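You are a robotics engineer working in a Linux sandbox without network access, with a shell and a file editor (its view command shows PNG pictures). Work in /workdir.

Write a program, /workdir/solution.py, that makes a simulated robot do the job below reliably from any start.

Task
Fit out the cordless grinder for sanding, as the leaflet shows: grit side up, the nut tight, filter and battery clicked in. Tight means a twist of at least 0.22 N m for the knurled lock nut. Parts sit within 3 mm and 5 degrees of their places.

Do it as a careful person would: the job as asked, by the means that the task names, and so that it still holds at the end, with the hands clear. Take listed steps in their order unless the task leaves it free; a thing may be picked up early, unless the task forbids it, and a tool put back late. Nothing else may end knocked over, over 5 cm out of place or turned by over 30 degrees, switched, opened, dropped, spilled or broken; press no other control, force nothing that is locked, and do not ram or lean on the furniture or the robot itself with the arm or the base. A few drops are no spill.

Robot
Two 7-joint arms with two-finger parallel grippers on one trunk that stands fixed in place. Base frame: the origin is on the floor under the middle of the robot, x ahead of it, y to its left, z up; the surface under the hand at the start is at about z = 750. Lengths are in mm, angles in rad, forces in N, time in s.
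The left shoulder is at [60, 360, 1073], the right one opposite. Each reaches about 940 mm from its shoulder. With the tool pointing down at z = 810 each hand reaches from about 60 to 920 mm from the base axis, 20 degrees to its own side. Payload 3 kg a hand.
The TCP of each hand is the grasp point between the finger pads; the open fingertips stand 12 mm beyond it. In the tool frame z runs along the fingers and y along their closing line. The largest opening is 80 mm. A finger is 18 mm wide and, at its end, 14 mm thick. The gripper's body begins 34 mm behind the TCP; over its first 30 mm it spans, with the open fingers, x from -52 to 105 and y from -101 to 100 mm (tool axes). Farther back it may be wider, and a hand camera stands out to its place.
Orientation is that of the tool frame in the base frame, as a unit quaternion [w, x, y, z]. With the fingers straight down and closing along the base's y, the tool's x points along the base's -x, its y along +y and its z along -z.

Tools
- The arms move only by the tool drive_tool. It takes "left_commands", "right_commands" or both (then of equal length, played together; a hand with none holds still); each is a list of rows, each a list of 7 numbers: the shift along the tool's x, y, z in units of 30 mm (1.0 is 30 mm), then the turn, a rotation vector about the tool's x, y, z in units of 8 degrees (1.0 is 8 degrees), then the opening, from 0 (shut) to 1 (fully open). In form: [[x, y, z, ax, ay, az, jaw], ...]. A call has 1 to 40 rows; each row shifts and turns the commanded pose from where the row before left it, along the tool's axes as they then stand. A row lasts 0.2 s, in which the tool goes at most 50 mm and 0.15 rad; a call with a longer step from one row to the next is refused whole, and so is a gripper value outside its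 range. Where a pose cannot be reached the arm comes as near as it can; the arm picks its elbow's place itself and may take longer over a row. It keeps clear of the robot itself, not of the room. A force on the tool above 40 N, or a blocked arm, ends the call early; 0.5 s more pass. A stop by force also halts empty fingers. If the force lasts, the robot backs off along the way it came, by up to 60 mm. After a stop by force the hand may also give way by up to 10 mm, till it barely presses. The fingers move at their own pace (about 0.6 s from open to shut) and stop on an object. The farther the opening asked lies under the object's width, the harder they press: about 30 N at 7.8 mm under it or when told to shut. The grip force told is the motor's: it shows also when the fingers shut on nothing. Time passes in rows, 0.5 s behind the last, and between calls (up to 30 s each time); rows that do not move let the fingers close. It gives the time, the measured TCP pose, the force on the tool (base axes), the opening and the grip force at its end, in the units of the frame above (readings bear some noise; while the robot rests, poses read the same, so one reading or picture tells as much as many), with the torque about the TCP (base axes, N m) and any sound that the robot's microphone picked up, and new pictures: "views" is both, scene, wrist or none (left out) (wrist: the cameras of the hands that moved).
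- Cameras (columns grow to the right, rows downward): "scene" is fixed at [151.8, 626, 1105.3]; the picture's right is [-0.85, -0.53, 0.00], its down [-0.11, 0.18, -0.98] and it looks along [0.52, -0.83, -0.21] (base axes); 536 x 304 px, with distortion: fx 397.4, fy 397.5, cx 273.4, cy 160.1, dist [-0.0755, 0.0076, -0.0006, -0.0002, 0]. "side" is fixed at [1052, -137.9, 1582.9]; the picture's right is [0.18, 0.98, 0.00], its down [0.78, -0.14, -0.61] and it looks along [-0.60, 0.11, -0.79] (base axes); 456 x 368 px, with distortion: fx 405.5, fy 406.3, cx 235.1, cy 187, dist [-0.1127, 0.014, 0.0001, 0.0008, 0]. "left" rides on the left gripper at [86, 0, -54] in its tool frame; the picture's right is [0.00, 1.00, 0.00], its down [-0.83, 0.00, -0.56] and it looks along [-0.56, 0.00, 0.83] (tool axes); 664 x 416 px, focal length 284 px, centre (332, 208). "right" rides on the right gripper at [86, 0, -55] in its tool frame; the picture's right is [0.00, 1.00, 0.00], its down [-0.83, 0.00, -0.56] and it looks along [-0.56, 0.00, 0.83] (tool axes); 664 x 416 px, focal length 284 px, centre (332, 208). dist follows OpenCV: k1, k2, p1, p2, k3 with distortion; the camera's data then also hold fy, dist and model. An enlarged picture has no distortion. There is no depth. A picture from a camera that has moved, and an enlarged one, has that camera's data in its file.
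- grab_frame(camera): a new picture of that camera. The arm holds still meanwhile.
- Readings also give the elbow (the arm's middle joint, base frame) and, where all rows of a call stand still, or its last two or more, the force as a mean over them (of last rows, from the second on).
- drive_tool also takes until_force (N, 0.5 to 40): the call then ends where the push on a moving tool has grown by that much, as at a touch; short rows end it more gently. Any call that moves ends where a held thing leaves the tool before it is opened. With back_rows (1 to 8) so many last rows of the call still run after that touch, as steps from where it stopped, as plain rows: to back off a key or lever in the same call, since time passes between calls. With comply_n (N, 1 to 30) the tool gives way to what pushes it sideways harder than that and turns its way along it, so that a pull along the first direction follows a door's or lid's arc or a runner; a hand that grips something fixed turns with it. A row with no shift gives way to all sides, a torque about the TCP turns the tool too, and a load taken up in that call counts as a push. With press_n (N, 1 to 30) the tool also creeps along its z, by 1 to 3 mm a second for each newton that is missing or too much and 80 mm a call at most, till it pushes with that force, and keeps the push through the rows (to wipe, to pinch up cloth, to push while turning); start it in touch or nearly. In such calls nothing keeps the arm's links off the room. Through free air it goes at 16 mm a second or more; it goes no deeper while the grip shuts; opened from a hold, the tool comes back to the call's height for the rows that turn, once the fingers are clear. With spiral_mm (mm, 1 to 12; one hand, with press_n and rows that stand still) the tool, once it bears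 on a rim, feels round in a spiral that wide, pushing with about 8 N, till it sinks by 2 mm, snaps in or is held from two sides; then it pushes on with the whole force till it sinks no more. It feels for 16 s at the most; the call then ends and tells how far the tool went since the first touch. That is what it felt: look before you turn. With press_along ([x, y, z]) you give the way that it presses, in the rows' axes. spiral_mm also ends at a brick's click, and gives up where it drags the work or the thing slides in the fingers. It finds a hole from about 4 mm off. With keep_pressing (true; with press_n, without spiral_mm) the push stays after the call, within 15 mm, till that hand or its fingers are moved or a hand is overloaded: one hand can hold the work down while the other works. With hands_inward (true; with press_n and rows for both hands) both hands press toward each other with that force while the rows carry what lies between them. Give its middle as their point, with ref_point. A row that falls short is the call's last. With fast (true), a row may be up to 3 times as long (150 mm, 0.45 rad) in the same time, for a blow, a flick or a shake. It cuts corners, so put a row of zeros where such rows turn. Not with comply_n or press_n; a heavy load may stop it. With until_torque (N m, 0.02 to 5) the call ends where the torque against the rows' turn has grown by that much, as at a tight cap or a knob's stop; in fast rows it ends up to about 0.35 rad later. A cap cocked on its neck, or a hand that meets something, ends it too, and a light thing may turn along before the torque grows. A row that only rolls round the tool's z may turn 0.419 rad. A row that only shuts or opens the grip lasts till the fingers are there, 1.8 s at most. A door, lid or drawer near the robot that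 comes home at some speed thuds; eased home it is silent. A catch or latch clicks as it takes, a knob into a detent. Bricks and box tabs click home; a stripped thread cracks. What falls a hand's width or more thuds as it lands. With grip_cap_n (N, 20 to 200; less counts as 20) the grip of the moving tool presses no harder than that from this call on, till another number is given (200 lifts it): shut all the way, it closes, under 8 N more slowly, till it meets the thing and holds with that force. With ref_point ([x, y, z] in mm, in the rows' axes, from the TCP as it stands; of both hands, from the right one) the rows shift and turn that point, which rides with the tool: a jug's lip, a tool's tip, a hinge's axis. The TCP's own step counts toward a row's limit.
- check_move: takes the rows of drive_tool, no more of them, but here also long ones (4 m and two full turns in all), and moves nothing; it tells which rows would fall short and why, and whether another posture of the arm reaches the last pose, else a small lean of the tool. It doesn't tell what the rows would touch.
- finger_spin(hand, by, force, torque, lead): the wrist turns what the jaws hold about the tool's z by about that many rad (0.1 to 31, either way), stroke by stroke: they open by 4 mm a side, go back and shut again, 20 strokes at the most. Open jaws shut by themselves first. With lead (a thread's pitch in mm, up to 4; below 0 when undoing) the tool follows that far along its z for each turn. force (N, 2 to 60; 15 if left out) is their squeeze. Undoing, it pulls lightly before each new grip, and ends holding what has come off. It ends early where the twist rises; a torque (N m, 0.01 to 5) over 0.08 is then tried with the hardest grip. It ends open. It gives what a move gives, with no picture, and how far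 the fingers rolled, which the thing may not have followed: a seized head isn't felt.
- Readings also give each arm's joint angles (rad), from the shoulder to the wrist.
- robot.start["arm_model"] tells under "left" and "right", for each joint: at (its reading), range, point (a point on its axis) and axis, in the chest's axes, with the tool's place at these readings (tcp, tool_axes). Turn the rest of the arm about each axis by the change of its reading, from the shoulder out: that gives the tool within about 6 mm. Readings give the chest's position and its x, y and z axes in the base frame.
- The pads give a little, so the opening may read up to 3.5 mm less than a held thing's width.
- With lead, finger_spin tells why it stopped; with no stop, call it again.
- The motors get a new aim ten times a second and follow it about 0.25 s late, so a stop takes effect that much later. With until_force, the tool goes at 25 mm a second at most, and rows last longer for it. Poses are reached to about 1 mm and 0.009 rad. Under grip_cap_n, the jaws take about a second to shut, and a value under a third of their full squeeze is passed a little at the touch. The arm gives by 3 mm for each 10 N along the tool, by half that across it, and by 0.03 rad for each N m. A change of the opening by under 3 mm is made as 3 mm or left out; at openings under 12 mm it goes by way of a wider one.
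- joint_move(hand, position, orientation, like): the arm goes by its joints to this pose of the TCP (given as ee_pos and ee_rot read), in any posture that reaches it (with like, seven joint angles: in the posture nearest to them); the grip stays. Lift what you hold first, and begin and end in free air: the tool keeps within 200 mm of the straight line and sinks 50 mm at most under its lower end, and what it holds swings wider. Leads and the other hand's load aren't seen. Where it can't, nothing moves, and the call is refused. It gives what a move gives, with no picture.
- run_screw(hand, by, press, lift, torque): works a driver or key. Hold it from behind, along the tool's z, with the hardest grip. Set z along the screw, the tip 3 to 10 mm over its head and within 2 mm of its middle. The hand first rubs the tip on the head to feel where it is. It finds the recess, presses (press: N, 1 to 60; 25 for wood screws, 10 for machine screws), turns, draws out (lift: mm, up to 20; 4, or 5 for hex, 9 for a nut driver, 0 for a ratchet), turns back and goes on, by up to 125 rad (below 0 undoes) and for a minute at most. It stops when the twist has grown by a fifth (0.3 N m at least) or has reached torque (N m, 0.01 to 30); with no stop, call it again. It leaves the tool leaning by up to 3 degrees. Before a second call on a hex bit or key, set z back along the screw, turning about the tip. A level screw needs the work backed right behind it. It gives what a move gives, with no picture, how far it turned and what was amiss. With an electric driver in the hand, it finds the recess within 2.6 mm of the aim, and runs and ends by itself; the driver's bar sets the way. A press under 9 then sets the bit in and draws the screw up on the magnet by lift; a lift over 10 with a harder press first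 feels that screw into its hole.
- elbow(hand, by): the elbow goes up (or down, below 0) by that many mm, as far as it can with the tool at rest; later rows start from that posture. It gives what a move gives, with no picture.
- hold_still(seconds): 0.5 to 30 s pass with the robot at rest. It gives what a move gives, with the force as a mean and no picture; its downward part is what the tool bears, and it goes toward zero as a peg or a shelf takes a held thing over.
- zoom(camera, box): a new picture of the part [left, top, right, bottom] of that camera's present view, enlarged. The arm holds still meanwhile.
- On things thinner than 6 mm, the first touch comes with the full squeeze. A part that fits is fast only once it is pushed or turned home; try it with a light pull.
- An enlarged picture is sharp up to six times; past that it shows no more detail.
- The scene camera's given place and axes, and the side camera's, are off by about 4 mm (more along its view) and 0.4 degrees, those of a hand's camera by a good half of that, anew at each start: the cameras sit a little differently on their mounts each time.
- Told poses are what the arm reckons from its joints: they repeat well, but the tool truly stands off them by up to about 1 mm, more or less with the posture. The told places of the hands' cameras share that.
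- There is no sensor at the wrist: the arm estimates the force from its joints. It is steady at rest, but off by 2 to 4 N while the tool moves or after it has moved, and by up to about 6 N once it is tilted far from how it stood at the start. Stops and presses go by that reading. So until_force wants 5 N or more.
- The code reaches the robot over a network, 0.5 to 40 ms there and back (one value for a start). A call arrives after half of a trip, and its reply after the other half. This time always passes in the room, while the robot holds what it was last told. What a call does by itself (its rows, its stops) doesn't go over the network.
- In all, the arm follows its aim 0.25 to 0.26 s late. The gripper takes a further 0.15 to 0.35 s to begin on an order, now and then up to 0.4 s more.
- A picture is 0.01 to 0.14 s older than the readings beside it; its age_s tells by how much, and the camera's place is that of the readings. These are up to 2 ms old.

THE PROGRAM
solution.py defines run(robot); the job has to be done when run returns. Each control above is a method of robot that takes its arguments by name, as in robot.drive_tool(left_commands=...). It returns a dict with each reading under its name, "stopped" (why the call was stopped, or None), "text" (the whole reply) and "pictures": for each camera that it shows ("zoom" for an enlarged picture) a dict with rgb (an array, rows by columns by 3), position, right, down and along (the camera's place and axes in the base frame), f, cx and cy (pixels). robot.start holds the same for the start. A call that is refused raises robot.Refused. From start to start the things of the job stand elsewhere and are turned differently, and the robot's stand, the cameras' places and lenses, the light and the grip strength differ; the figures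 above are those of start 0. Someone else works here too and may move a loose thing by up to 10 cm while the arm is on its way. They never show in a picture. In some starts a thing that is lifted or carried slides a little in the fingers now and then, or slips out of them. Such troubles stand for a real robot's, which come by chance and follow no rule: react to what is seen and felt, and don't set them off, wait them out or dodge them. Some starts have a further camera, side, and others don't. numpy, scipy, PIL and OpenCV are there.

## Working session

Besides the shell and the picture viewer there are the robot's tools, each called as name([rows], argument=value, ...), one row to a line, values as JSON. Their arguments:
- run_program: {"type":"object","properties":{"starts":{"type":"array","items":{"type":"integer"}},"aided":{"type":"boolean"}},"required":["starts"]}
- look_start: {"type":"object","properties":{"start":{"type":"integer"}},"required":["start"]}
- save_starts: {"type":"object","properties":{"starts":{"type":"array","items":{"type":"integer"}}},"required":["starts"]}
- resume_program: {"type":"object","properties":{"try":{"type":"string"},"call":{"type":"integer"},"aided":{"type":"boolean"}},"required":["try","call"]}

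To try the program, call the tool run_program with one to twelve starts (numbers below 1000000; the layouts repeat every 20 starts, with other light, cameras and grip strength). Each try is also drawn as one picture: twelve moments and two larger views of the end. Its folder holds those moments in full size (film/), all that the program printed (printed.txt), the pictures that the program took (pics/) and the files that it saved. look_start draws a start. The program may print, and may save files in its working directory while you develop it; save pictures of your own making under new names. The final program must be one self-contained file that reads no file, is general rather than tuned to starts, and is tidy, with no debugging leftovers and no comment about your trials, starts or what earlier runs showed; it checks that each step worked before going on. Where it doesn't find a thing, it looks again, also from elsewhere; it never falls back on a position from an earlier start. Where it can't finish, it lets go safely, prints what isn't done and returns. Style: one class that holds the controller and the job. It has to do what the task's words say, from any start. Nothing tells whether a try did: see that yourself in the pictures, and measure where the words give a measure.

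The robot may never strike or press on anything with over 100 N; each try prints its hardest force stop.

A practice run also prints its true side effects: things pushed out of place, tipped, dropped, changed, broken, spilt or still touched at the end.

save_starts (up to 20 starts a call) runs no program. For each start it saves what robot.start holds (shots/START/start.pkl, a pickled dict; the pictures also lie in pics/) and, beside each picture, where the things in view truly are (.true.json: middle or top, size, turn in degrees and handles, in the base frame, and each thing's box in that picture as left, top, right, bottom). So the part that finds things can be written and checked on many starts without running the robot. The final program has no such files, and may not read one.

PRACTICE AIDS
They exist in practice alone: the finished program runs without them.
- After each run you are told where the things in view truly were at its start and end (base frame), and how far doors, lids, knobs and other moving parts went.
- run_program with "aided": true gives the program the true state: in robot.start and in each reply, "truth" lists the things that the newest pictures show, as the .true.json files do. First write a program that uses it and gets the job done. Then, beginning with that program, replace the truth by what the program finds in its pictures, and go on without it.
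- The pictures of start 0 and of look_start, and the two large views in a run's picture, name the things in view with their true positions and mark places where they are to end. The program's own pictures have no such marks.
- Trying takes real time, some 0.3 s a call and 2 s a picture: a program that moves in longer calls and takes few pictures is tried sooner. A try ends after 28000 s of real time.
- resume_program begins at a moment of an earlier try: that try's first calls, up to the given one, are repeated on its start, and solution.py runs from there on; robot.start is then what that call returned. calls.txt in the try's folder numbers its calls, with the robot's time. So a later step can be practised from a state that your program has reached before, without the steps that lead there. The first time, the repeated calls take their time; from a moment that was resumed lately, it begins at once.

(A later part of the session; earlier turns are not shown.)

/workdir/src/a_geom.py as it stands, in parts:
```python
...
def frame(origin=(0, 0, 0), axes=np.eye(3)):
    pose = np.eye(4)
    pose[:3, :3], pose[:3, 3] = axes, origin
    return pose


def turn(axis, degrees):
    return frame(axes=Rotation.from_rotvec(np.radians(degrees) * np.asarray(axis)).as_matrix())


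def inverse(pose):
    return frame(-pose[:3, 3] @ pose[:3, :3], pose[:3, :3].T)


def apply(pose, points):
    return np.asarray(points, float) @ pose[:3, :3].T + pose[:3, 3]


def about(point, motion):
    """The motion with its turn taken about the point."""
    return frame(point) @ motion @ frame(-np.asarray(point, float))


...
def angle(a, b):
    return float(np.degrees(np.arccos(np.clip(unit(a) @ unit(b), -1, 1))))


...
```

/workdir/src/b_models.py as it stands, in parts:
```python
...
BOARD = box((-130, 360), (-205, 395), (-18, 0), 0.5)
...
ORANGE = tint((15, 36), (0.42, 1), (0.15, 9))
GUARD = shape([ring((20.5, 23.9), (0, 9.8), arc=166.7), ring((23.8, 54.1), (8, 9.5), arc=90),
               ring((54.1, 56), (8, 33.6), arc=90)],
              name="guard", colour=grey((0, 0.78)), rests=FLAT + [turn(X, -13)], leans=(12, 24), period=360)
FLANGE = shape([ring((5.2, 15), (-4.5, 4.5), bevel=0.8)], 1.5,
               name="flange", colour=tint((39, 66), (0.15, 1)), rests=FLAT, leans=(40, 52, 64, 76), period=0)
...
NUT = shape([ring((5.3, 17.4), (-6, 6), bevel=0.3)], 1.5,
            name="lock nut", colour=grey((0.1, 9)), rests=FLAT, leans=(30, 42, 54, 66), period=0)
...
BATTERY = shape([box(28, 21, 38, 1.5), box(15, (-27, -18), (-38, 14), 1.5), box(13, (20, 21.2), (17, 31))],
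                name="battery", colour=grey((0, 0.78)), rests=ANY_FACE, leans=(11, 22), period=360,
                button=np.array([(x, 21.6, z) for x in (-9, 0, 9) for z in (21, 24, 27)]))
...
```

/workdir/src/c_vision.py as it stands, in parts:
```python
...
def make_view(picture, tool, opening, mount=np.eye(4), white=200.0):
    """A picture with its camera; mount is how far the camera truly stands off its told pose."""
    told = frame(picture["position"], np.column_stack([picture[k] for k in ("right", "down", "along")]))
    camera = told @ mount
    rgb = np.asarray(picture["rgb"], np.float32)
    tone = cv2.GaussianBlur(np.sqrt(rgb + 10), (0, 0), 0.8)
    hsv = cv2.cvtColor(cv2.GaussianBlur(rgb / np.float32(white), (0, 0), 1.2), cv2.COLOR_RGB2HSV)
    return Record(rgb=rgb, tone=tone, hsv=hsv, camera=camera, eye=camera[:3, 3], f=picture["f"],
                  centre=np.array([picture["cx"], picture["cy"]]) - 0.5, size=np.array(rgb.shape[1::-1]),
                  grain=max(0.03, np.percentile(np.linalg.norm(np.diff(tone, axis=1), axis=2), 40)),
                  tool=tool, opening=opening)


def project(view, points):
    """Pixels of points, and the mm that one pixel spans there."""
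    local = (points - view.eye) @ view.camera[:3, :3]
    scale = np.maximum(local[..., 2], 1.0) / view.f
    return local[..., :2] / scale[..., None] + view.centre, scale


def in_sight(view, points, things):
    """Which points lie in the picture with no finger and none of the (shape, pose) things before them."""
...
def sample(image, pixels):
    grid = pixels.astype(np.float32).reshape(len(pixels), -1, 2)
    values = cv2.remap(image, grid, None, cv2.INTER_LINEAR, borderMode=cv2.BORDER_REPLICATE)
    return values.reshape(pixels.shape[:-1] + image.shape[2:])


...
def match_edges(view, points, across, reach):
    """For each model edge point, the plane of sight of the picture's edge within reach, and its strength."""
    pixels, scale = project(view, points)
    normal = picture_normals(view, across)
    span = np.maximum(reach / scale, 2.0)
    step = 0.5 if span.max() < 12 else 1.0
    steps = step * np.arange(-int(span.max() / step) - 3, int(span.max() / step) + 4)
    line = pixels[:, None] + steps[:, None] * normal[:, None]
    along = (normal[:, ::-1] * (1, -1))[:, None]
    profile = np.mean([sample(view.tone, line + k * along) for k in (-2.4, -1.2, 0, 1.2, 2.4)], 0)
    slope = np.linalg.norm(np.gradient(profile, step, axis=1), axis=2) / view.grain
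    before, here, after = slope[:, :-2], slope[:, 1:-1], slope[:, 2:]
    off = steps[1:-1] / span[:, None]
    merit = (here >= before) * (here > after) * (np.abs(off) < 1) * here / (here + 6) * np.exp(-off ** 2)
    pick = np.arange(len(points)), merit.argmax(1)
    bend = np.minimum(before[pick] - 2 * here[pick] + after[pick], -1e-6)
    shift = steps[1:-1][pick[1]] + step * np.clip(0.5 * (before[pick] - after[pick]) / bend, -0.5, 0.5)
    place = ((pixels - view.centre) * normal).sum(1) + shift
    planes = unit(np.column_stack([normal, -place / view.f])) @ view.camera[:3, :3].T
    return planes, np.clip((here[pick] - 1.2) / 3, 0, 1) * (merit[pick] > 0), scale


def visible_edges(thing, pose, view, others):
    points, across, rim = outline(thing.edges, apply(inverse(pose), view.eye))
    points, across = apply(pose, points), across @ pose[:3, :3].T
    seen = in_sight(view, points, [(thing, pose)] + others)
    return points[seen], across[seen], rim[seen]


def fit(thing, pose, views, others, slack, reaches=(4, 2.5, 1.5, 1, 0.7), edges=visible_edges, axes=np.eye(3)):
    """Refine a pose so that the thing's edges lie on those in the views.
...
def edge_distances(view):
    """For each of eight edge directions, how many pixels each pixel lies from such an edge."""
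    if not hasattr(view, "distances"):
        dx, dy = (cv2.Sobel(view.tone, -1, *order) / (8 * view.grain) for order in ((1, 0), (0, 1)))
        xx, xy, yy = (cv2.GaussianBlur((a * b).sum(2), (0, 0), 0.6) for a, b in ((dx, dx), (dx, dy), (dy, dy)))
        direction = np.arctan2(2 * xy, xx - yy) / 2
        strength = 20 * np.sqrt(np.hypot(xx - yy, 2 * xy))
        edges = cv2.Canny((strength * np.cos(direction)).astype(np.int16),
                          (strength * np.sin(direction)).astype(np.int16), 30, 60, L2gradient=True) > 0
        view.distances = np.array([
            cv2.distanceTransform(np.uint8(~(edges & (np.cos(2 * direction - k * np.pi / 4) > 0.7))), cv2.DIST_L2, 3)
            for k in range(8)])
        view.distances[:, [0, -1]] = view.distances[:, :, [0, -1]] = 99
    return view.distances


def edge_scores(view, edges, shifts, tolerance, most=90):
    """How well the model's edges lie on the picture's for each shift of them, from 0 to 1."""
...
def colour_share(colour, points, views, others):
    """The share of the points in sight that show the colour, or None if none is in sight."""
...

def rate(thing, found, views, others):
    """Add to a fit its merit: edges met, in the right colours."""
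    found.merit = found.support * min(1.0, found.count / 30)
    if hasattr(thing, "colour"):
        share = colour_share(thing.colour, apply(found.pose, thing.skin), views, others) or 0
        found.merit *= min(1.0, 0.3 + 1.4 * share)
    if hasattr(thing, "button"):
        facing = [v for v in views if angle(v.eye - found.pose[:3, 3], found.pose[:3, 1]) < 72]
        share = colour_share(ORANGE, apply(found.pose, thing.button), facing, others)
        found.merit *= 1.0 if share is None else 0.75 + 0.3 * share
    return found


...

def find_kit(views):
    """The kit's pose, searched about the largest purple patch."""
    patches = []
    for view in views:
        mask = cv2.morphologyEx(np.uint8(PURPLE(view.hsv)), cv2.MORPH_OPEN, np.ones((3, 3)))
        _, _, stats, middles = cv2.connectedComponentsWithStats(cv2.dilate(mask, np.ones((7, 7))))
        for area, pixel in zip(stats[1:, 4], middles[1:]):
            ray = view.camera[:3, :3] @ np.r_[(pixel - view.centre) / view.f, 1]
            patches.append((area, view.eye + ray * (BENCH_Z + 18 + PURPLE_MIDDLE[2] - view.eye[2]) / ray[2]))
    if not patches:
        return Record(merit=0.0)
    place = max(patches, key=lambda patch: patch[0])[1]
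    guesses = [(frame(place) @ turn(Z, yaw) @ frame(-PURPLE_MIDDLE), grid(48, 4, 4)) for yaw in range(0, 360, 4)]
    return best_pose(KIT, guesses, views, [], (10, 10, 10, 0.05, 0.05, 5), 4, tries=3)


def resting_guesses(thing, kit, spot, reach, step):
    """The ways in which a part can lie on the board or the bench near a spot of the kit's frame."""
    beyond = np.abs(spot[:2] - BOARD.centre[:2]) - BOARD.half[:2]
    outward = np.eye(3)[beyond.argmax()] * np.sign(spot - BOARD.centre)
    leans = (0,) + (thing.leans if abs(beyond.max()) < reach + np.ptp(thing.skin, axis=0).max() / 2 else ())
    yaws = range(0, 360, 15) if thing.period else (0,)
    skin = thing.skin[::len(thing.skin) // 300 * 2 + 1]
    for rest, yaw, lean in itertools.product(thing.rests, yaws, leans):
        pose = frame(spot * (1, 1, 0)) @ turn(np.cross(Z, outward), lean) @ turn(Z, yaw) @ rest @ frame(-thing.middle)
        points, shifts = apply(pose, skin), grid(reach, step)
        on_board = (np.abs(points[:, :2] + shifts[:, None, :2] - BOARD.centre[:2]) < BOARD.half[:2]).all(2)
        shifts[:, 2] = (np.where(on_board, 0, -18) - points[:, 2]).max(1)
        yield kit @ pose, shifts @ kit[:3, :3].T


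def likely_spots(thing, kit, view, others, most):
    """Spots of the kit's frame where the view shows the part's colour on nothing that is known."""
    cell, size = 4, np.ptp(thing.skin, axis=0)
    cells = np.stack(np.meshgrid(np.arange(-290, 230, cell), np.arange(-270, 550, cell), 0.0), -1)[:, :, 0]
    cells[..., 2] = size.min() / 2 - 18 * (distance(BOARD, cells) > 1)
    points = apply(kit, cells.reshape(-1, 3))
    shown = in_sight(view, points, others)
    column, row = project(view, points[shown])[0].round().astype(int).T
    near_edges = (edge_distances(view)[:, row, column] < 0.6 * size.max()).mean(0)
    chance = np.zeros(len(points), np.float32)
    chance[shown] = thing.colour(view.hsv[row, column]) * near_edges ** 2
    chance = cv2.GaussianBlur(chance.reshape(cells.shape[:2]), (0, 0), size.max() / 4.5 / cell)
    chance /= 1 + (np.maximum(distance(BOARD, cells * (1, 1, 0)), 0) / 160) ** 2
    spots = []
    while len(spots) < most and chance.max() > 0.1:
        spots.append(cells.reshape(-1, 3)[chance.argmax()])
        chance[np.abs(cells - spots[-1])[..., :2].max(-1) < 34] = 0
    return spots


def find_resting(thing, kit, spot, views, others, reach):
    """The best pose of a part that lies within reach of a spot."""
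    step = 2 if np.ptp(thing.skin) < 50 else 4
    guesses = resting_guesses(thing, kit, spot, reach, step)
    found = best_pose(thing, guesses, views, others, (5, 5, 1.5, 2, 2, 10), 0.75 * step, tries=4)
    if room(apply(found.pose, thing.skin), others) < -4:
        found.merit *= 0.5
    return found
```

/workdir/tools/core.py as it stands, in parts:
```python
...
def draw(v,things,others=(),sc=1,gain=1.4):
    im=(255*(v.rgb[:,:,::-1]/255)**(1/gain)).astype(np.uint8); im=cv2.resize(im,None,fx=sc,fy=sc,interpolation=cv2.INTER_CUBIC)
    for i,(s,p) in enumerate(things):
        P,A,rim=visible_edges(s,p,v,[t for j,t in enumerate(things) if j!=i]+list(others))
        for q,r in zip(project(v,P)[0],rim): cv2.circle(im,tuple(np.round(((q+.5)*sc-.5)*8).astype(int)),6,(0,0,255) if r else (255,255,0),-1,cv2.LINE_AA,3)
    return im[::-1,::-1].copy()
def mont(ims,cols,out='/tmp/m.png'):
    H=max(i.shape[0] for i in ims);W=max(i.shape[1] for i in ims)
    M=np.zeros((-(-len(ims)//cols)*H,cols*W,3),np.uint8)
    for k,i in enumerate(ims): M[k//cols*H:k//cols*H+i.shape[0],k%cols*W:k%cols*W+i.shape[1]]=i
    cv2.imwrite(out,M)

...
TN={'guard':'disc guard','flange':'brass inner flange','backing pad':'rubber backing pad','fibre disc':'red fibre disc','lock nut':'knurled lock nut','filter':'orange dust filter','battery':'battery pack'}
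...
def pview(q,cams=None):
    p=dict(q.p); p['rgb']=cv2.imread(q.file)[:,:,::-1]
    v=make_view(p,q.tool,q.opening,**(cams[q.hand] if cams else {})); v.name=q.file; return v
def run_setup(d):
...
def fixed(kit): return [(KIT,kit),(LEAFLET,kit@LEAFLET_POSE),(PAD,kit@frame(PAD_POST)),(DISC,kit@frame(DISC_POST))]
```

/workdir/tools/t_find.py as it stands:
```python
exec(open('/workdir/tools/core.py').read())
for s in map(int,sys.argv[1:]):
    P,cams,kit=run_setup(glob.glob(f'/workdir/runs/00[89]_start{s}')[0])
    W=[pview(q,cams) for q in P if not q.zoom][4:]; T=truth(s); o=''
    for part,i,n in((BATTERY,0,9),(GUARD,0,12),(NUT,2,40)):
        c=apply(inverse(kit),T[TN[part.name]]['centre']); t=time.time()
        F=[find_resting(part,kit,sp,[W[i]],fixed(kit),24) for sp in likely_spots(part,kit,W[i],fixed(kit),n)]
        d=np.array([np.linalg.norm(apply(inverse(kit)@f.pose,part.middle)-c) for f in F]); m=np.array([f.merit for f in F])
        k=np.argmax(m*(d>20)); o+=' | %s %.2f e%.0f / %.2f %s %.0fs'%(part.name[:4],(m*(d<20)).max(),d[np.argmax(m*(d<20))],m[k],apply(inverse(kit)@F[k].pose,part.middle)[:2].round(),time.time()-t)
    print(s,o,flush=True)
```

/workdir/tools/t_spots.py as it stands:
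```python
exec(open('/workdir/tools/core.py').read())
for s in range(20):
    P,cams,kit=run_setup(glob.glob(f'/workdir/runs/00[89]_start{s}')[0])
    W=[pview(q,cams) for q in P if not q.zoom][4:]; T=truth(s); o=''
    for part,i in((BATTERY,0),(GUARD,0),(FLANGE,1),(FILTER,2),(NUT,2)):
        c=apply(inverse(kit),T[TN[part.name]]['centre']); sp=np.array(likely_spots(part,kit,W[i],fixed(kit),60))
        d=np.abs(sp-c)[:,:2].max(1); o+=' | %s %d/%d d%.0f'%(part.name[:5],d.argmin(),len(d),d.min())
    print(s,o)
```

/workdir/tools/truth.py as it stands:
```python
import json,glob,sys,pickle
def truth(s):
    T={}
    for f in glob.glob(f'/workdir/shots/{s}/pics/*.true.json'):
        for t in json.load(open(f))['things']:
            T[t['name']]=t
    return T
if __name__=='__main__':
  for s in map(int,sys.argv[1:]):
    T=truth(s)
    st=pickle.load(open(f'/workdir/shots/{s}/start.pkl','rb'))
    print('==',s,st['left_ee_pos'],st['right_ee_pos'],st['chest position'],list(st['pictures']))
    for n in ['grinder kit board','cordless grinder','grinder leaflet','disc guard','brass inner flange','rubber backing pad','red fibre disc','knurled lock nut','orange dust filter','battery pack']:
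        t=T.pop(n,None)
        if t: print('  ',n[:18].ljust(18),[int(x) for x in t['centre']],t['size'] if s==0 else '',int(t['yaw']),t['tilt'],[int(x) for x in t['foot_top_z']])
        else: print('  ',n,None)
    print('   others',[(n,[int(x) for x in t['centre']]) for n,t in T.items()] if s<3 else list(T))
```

```bash
cd /workdir && python3 - <<'E'
s=open('src/c_vision.py').read()
a=s.index("def rate("); b=s.index("def find_kit(")
s=s[:a]+'''def contrast(thing, pose, view, others):
    """How much the thing's colour differs from that around it."""
    points, across, rim = visible_edges(thing, pose, view, others)
    inside = apply(pose, thing.skin)
    inside, around = inside[in_sight(view, inside, others)], (points + 4 * across)[rim]
    if not (len(inside) and len(around)):
        return 0.0
    one, other = (np.median(sample(view.tone, project(view, group)[0]), axis=0) for group in (inside, around))
    return np.linalg.norm(one - other)


def rate(thing, found, views, others):
    """Add to a fit its merit: edges met, in the right colours."""
    found.merit = found.support * min(1.0, found.count / 30)
    if hasattr(thing, "colour"):
        share = colour_share(thing.colour, apply(found.pose, thing.skin), views, others) or 0
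        found.merit *= min(1.0, 0.3 + 1.4 * share)
        found.merit *= min(1.0, 0.5 + 0.5 * contrast(thing, found.pose, views[0], others))
    if hasattr(thing, "button"):
        facing = [v for v in views if angle(v.eye - found.pose[:3, 3], found.pose[:3, 1]) < 72]
        share = colour_share(ORANGE, apply(found.pose, thing.button), facing, others)
        found.merit *= 1.0 if share is None else 0.75 + 0.3 * share
    return found


def best_pose(thing, guesses, views, others, slack, tolerance, tries=6, axes=np.eye(3)):
    """Score (pose, shifts) guesses coarsely, refine the most promising ones and give the best."""
    sparse = Record(edges=thing.edges[::len(thing.edges) // 250 * 2 + 1], solids=thing.solids)
    ranked = []
    for pose, shifts in guesses:
        scores = sum(edge_scores(view, visible_edges(sparse, pose, view, []), shifts, tolerance) for view in views)
        for _ in range(3):
            peak = shifts[scores.argmax()]
            ranked.append((scores.max(), frame(peak) @ pose))
            scores[np.abs(shifts - peak).max(1) < 1.5 * tolerance] = 0
    ranked.sort(key=lambda entry: -entry[0])
    reaches = np.geomspace(1.6 * tolerance, 0.7, 6)
    fits = [fit(thing, pose, views, others, slack, reaches, axes=axes) for _, pose in ranked[:tries]]
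    return best(rate(thing, found, views, others) for found in fits)


def best(fits):
    return max(fits, key=lambda found: found.merit)


def polish(thing, found, views, others, slack, axes=np.eye(3)):
    """Try for a clearly better fit from poses that are tipped a little either way."""
    for axis, degrees in 2 * list(itertools.product(axes.T[:2], (-8, 8))):
        tipped = about(apply(found.pose, thing.middle), turn(axis, degrees)) @ found.pose
        other = fit(thing, tipped, views, others, slack, (5, 4, 3, 2, 1.5, 1, 0.7), axes=axes)
        if rate(thing, other, views, others).merit > found.merit + 0.03:
            found = other
    return found


'''+s[b:]
s=s.replace('''    chance = np.zeros(len(points), np.float32)
    chance[shown] = thing.colour(view.hsv[row, column]) * near_edges ** 2
''','''    plan = np.uint8(15 * sample(view.tone, project(view, apply(kit, cells))[0]))
    ground = cv2.medianBlur(plan, int(1.3 * size.max() / cell) * 2 + 1)
    chance = np.minimum(np.linalg.norm(np.float32(plan) - ground, axis=2) / 20, 1).ravel() ** 2 * shown
    chance[shown] *= thing.colour(view.hsv[row, column]) * near_edges ** 2
''')
s=s.replace("chance.max() > 0.1:","chance.max() > 0.05:")
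s=s.replace("(5, 5, 1.5, 2, 2, 10), 0.75 * step, tries=4)","(5, 5, 1.5, 1, 1, 10), 0.75 * step, tries)").replace("def find_resting(thing, kit, spot, views, others, reach):","def find_resting(thing, kit, spot, views, others, reach, tries=4):")
open('src/c_vision.py','w').write(s)
E
export OMP_NUM_THREADS=1; python3 tools/t_spots.py; cat > /tmp/t1.py <<'E'
exec(open('/workdir/tools/core.py').read())
for s in map(int,sys.argv[1:]):
  P,cams,kit=run_setup(f'/workdir/runs/009_start{s}'); o=''
  for part,i in((BATTERY,5),(GUARD,6),(NUT,11),(FLANGE,8)):
    v=pview(P[i],cams); t=truth(s)[TN[part.name]]
    f=find_resting(part,kit,apply(inverse(kit),t['centre']),[v],fixed(kit),16,10); m=f.merit
    f=polish(part,f,[v],fixed(kit),(5,5,3,10,10,10))
    o+=' | %s %.2f %.2f e%.1f dt%.1f'%(part.name[:4],m,f.merit,np.linalg.norm(apply(f.pose,part.middle)-t['centre']),angle(f.pose[:3,2],Z)-t['tilt'])
  print(s,o)
E
(python3 /tmp/t1.py 10 11 12 13 14 > /tmp/a.txt &  python3 /tmp/t1.py 15 16 17 18 19 > /tmp/b.txt; wait); cat /tmp/a.txt /tmp/b.txt
```

```text
0  | batte 0/60 d3 | guard 1/60 d14 | flang 0/34 d2 | filte 0/10 d7 | lock  4/60 d3
1  | batte 0/60 d1 | guard 1/60 d8 | flang 0/31 d3 | filte 0/11 d4 | lock  3/60 d2
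2  | batte 0/60 d4 | guard 1/60 d17 | flang 0/50 d2 | filte 0/14 d6 | lock  7/60 d2
3  | batte 1/60 d6 | guard 6/60 d18 | flang 0/35 d2 | filte 0/11 d8 | lock  4/60 d4
4  | batte 0/60 d12 | guard 1/60 d13 | flang 0/42 d2 | filte 0/9 d4 | lock  5/60 d4
5  | batte 2/60 d7 | guard 0/60 d12 | flang 0/45 d1 | filte 0/12 d8 | lock  3/60 d2
6  | batte 2/60 d24 | guard 4/60 d12 | flang 0/36 d5 | filte 0/11 d10 | lock  3/60 d4
7  | batte 0/60 d9 | guard 3/60 d16 | flang 0/42 d1 | filte 0/11 d7 | lock  4/60 d3
8  | batte 0/60 d10 | guard 4/60 d17 | flang 0/30 d2 | filte 0/10 d2 | lock  5/60 d2
9  | batte 0/60 d1 | guard 1/60 d17 | flang 0/39 d3 | filte 0/10 d7 | lock  3/60 d5
10  | batte 0/60 d1 | guard 1/60 d17 | flang 0/34 d3 | filte 0/11 d6 | lock  4/60 d2
11  | batte 0/60 d4 | guard 1/60 d13 | flang 0/43 d0 | filte 0/10 d10 | lock  6/60 d4
12  | batte 0/60 d5 | guard 1/60 d14 | flang 0/43 d1 | filte 0/13 d4 | lock  2/60 d2
13  | batte 0/60 d7 | guard 0/60 d18 | flang 0/48 d1 | filte 0/12 d5 | lock  2/60 d3
14  | batte 1/60 d7 | guard 5/60 d16 | flang 0/46 d3 | filte 0/9 d5 | lock  5/60 d3
15  | batte 1/60 d3 | guard 0/60 d5 | flang 0/36 d3 | filte 0/10 d4 | lock  8/60 d1
16  | batte 1/60 d3 | guard 0/60 d15 | flang 0/34 d2 | filte 0/9 d10 | lock  5/60 d1
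17  | batte 0/60 d3 | guard 3/60 d16 | flang 0/36 d2 | filte 0/10 d5 | lock  4/60 d3
18  | batte 0/60 d7 | guard 2/60 d13 | flang 0/45 d3 | filte 0/13 d5 | lock  3/60 d1
19  | batte 0/60 d2 | guard 1/60 d13 | flang 0/37 d3 | filte 0/13 d5 | lock  4/60 d4
10  | batt 0.95 0.95 e1.8 dt0.3 | guar 0.91 0.91 e1.4 dt0.1 | lock 0.78 0.78 e1.3 dt0.1 | flan 0.93 0.93 e1.2 dt0.2
11  | batt 0.96 0.96 e2.8 dt1.0 | guar 0.96 0.96 e1.6 dt0.2 | lock 0.83 0.83 e1.7 dt0.0 | flan 0.96 0.96 e2.3 dt0.3
12  | batt 0.97 0.97 e1.4 dt0.3 | guar 0.95 0.95 e1.7 dt-0.5 | lock 0.77 0.77 e1.3 dt0.1 | flan 0.97 0.97 e1.0 dt0.0
13  | batt 0.97 0.97 e0.5 dt0.2 | guar 0.95 0.95 e0.6 dt0.2 | lock 0.79 0.79 e0.4 dt0.2 | flan 0.97 0.97 e0.5 dt0.1
14  | batt 0.96 0.96 e1.4 dt0.3 | guar 0.93 0.93 e1.2 dt0.3 | lock 0.77 0.77 e1.4 dt0.3 | flan 0.97 0.97 e0.7 dt0.1
15  | batt 0.96 0.96 e1.4 dt-0.4 | guar 0.96 0.96 e1.3 dt-0.6 | lock 0.82 0.82 e2.2 dt0.0 | flan 0.95 0.95 e2.4 dt0.4
16  | batt 0.95 0.95 e2.1 dt0.2 | guar 0.84 0.84 e3.9 dt0.0 | lock 0.82 0.82 e2.2 dt0.3 | flan 0.94 0.94 e2.3 dt0.2
17  | batt 0.83 0.95 e1.3 dt0.3 | guar 0.91 0.91 e1.3 dt0.1 | lock 0.75 0.75 e1.2 dt0.1 | flan 0.97 0.97 e1.4 dt0.2
18  | batt 0.63 0.80 e12.8 dt-2.5 | guar 0.95 0.95 e1.7 dt0.4 | lock 0.76 0.76 e1.0 dt0.1 | flan 0.74 0.82 e19.8 dt14.5
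19  | batt 0.97 0.97 e1.9 dt0.1 | guar 0.94 0.94 e1.0 dt0.2 | lock 0.77 0.77 e0.6 dt0.1 | flan 0.96 0.96 e0.3 dt0.1
```

```bash
cd /workdir && python3 - <<'E'
s=open('src/c_vision.py').read()
s=s.replace('''        on_board = (np.abs(points[:, :2] + shifts[:, None, :2] - BOARD.centre[:2]) < BOARD.half[:2]).all(2)
''','''        bearing = points if lean else spot[None]
        on_board = (np.abs(bearing[:, :2] + shifts[:, None, :2] - BOARD.centre[:2]) < BOARD.half[:2]).all(2)
''')
open('src/c_vision.py','w').write(s)
E
cat > /tmp/t2.py <<'E'
exec(open('/workdir/tools/core.py').read())
ims=[]
for s,part,i in((18,BATTERY,5),(16,GUARD,6),(18,FLANGE,8)):
    P,cams,kit=run_setup(f'/workdir/runs/009_start{s}'); o=''
    v=pview(P[i],cams); t=truth(s)[TN[part.name]]
    for tries in (10,20,40):
        t0=time.time();f=find_resting(part,kit,apply(inverse(kit),t['centre']),[v],fixed(kit),16,tries); print(s,tries,f.merit,time.time()-t0)
        if tries==10: ims.append(draw(v,[(part,f.pose)],gain=1.8))
    ims.append(cv2.cvtColor(np.uint8(255*(edge_distances(v).min(0)==0))[::-1,::-1],cv2.COLOR_GRAY2BGR))
mont(ims,2)
E
python3 /tmp/t2.py
```

```text
18 10 0.6283511377210066 1.2233774662017822
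18 20 0.6796947610796727 1.5515151023864746
18 40 0.8298556316178604 2.202181339263916
16 10 0.8375369039062958 1.0186829566955566
16 20 0.8375369039062958 1.596681833267212
16 40 0.8375369039062958 2.969254732131958
18 10 0.9698790693750182 0.31853222846984863
18 20 0.9698790693750182 0.35468292236328125
18 40 0.9698790693750182 0.2719409465789795
```

View /tmp/m.png

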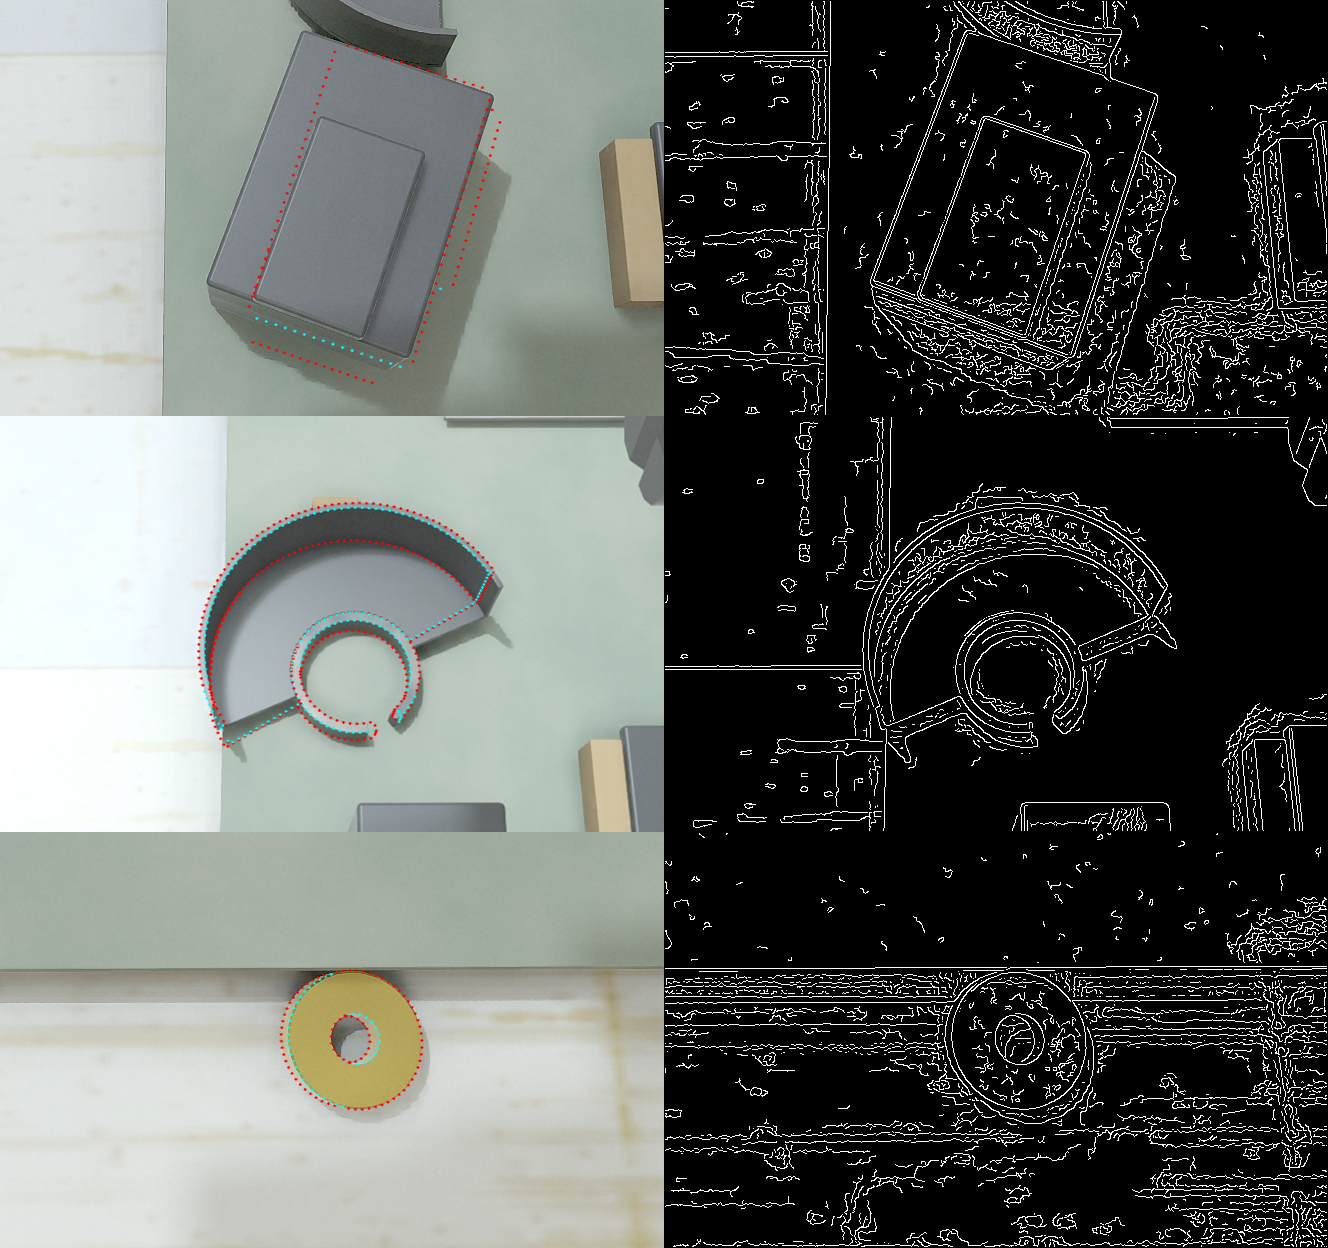

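```bash
cd /workdir && python3 - <<'E'
s=open('src/c_vision.py').read()
s=s.replace('''        strength = 20 * np.sqrt(np.hypot(xx - yy, 2 * xy))
''','''        strength = 20 * np.sqrt(np.hypot(xx - yy, 2 * xy))
        strength = np.maximum(strength - cv2.medianBlur(np.uint8(np.minimum(strength, 255)), 11), 0)
''')
s=s.replace("astype(np.int16), 30, 60, L2","astype(np.int16), 20, 50, L2")
s=s.replace("grain=max(0.03,","grain=max(0.05,")
s=s.replace("np.clip((here[pick] - 1.2) / 3, 0, 1)","np.clip((here[pick] - slope.min(1) - 0.8) / 2.5, 0, 1)")
s=s.replace("itertools.product(axes.T[:2], (-8, 8))","itertools.product(axes.T[:3 if thing.period else 2], (-8, 8))").replace("that are tipped a little","that are turned a little").replace("tipped","turned")
open('src/c_vision.py','w').write(s)
E
export OMP_NUM_THREADS=1; python3 /tmp/t2.py; (python3 /tmp/t1.py 10 11 12 13 14 > /tmp/a.txt &  python3 /tmp/t1.py 15 16 17 18 19 > /tmp/b.txt; wait); cat /tmp/a.txt /tmp/b.txt; sed -i 's/(BATTERY,0,9),(GUARD,0,12),(NUT,2,40)/(BATTERY,0,5),(GUARD,0,9),(NUT,2,30)/' tools/t_find.py; (python3 tools/t_find.py 0 1 2 3 4 5 6 7 8 9 > /tmp/a.txt &  python3 tools/t_find.py 10 11 12 13 14 15 16 17 18 19 > /tmp/b.txt; wait); cat /tmp/a.txt /tmp/b.txt
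```

```text
18 10 0.7948044136607059 1.3464996814727783
18 20 0.7948044136607059 1.7370555400848389
18 40 0.7948044136607059 2.6375155448913574
16 10 0.8062350959562261 1.1852071285247803
16 20 0.8062350959562261 1.6328189373016357
16 40 0.8062350959562261 2.9905362129211426
18 10 0.9681153465421343 0.364652156829834
18 20 0.9681153465421343 0.41114306449890137
18 40 0.9681153465421343 0.40842604637145996
10  | batt 0.94 0.94 e1.8 dt0.3 | guar 0.89 0.89 e1.5 dt0.1 | lock 0.77 0.77 e1.3 dt0.1 | flan 0.92 0.92 e1.2 dt0.2
11  | batt 0.96 0.96 e2.8 dt1.0 | guar 0.96 0.96 e1.6 dt0.2 | lock 0.81 0.81 e1.7 dt0.0 | flan 0.96 0.96 e2.3 dt0.3
12  | batt 0.97 0.97 e1.4 dt0.3 | guar 0.95 0.95 e1.7 dt-0.5 | lock 0.75 0.75 e1.4 dt0.1 | flan 0.97 0.97 e1.0 dt0.0
13  | batt 0.97 0.97 e0.5 dt0.2 | guar 0.93 0.93 e0.6 dt0.2 | lock 0.81 0.81 e0.4 dt0.2 | flan 0.97 0.97 e0.5 dt0.1
14  | batt 0.96 0.96 e1.4 dt0.3 | guar 0.93 0.93 e1.2 dt0.3 | lock 0.75 0.75 e1.2 dt0.2 | flan 0.97 0.97 e0.7 dt0.1
15  | batt 0.96 0.96 e1.4 dt-0.4 | guar 0.95 0.95 e1.4 dt-0.4 | lock 0.80 0.80 e2.2 dt0.1 | flan 0.94 0.94 e2.4 dt0.4
16  | batt 0.94 0.94 e2.1 dt0.2 | guar 0.81 0.89 e2.8 dt0.1 | lock 0.77 0.77 e2.1 dt0.3 | flan 0.94 0.94 e2.3 dt0.2
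17  | batt 0.94 0.94 e0.9 dt0.2 | guar 0.90 0.90 e1.3 dt0.1 | lock 0.74 0.74 e1.3 dt0.1 | flan 0.97 0.97 e1.5 dt0.2
18  | batt 0.79 0.79 e15.1 dt89.7 | guar 0.95 0.95 e1.7 dt0.4 | lock 0.71 0.71 e1.1 dt0.1 | flan 0.97 0.97 e1.2 dt0.5
19  | batt 0.98 0.98 e1.9 dt0.1 | guar 0.93 0.93 e1.0 dt0.2 | lock 0.73 0.73 e0.6 dt0.0 | flan 0.96 0.96 e0.3 dt0.1
0  | batt 0.82 e0 / 0.56 [ 97. 338.] 6s | guar 0.77 e1 / 0.44 [128. 314.] 6s | lock 0.83 e2 / 0.84 [ 190. -252.] 4s
1  | batt 0.81 e3 / 0.54 [ 51. 417.] 6s | guar 0.65 e14 / 0.40 [ -1. 469.] 7s | lock 0.71 e2 / 0.95 [ 178. -251.] 4s
2  | batt 0.94 e5 / 0.57 [ 54. 455.] 7s | guar 0.69 e1 / 0.31 [ 54. 443.] 7s | lock 0.68 e3 / 0.75 [ 198. -250.] 3s
3  | batt 0.92 e1 / 0.48 [ 71. 342.] 5s | guar 0.82 e2 / 0.58 [ 51. 368.] 6s | lock 0.84 e4 / 0.96 [ 178. -252.] 3s
4  | batt 0.76 e0 / 0.56 [100. 338.] 7s | guar 0.82 e2 / 0.44 [130. 316.] 6s | lock 0.72 e1 / 0.90 [ 182. -251.] 4s
5  | batt 0.94 e2 / 0.63 [-13. 434.] 5s | guar 0.84 e4 / 0.50 [  5. 450.] 7s | lock 0.87 e3 / 0.92 [ 170. -253.] 3s
6  | batt 0.86 e2 / 0.61 [ -1. 417.] 8s | guar 0.77 e3 / 0.50 [ -3. 495.] 6s | lock 0.81 e2 / 0.96 [ 164. -252.] 3s
7  | batt 0.85 e1 / 0.59 [226. 432.] 7s | guar 0.76 e2 / 0.43 [211. 424.] 7s | lock 0.75 e2 / 0.98 [ 164. -254.] 3s
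8  | batt 0.61 e3 / 0.54 [ 98. 339.] 6s | guar 0.71 e2 / 0.45 [ 63. 462.] 7s | lock 0.84 e1 / 0.66 [ 214. -252.] 4s
9  | batt 0.92 e2 / 0.47 [ 31. 350.] 8s | guar 0.73 e3 / 0.35 [-21. 402.] 7s | lock 0.65 e2 / 0.74 [ 206. -253.] 4s
10  | batt 0.79 e3 / 0.49 [100. 337.] 7s | guar 0.71 e2 / 0.37 [-81. 526.] 6s | lock 0.85 e2 / 0.97 [ 178. -253.] 4s
11  | batt 0.89 e2 / 0.67 [105. 440.] 7s | guar 0.82 e1 / 0.46 [128. 309.] 7s | lock 0.72 e2 / 0.71 [ 196. -253.] 3s
12  | batt 0.95 e1 / 0.58 [-10. 431.] 5s | guar 0.81 e2 / 0.49 [-48. 434.] 6s | lock 0.69 e2 / 0.72 [ 202. -251.] 4s
13  | batt 0.91 e0 / 0.55 [ 84. 338.] 5s | guar 0.75 e1 / 0.46 [-47. 539.] 5s | lock 0.74 e2 / 0.92 [ 178. -252.] 4s
14  | batt 0.93 e1 / 0.50 [ 70. 383.] 6s | guar 0.81 e1 / 0.46 [-82. 527.] 6s | lock 0.82 e1 / 0.78 [ 212. -253.] 4s
15  | batt 0.91 e1 / 0.58 [-19. 423.] 6s | guar 0.86 e1 / 0.43 [  9. 461.] 6s | lock 0.75 e3 / 0.98 [ 150. -250.] 4s
16  | batt 0.82 e6 / 0.50 [ 63. 361.] 6s | guar 0.76 e3 / 0.44 [-78. 534.] 6s | lock 0.87 e2 / 0.98 [ 182. -253.] 3s
17  | batt 0.72 e3 / 0.57 [-16. 433.] 7s | guar 0.72 e1 / 0.48 [  6. 451.] 6s | lock 0.78 e1 / 0.79 [ 111. -216.] 3s
18  | batt 0.68 e2 / 0.61 [ 98. 338.] 7s | guar 0.84 e3 / 0.48 [129. 316.] 6s | lock 0.81 e0 / 0.95 [ 184. -250.] 3s
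19  | batt 0.91 e2 / 0.51 [ 91. 340.] 6s | guar 0.77 e2 / 0.45 [-80. 527.] 6s | lock 0.79 e2 / 0.98 [ 182. -253.] 4s
```

```bash
cd /workdir && cat > /tmp/t2.py <<'E'
exec(open('/workdir/tools/core.py').read())
_rate=rate
def rate(thing,f,views,others):
    _rate(thing,f,views,others); print('%.2f %.2f n%d col %.2f con %.2f'%(f.merit,f.support,f.count,colour_share(thing.colour, apply(f.pose, thing.skin), views, others),contrast(thing,f.pose,views[0],others)),apply(f.pose,thing.middle)-t['centre'],f.pose[2,:3]); return f
for s,part,i in((18,BATTERY,5),):
    P,cams,kit=run_setup(f'/workdir/runs/009_start{s}'); o=''
    v=pview(P[i],cams); t=truth(s)[TN[part.name]]
    f=find_resting(part,kit,apply(inverse(kit),t['centre']),[v],fixed(kit),16,10)
E
python3 /tmp/t2.py
```

```text
0.55 0.98 n183 col 0.87 con 0.13 [ 0.27 -1.37 -1.18] [ 0.   -1.   -0.01]
0.38 0.55 n223 col 0.75 con 0.38 [-0.8  -4.17  4.03] [ 0.18 -0.98  0.05]
0.79 0.79 n95 col 1.00 con 1.18 [-3.72  0.22 14.63] [ 0.01  0.   -1.  ]
0.76 0.78 n94 col 1.00 con 0.95 [-3.21  1.05 13.95] [-0. -0. -1.]
0.41 0.58 n178 col 0.97 con 0.41 [ 1.9  -5.16  9.14] [-0.97 -0.22  0.07]
0.76 0.78 n94 col 1.00 con 0.94 [-3.22  1.06 13.97] [-0. -0. -1.]
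0.27 0.52 n158 col 0.79 con 0.05 [-11.22   8.35  19.07] [-0.21 -0.08  0.97]
0.76 0.76 n208 col 0.92 con 1.37 [ 1.88 -1.2   9.29] [-0.94  0.33 -0.13]
0.64 0.64 n92 col 0.76 con 1.16 [-6.64 -9.16 12.97] [-0.  0. -1.]
0.55 0.98 n183 col 0.87 con 0.13 [ 0.27 -1.35 -1.18] [ 0.   -1.   -0.01]
```

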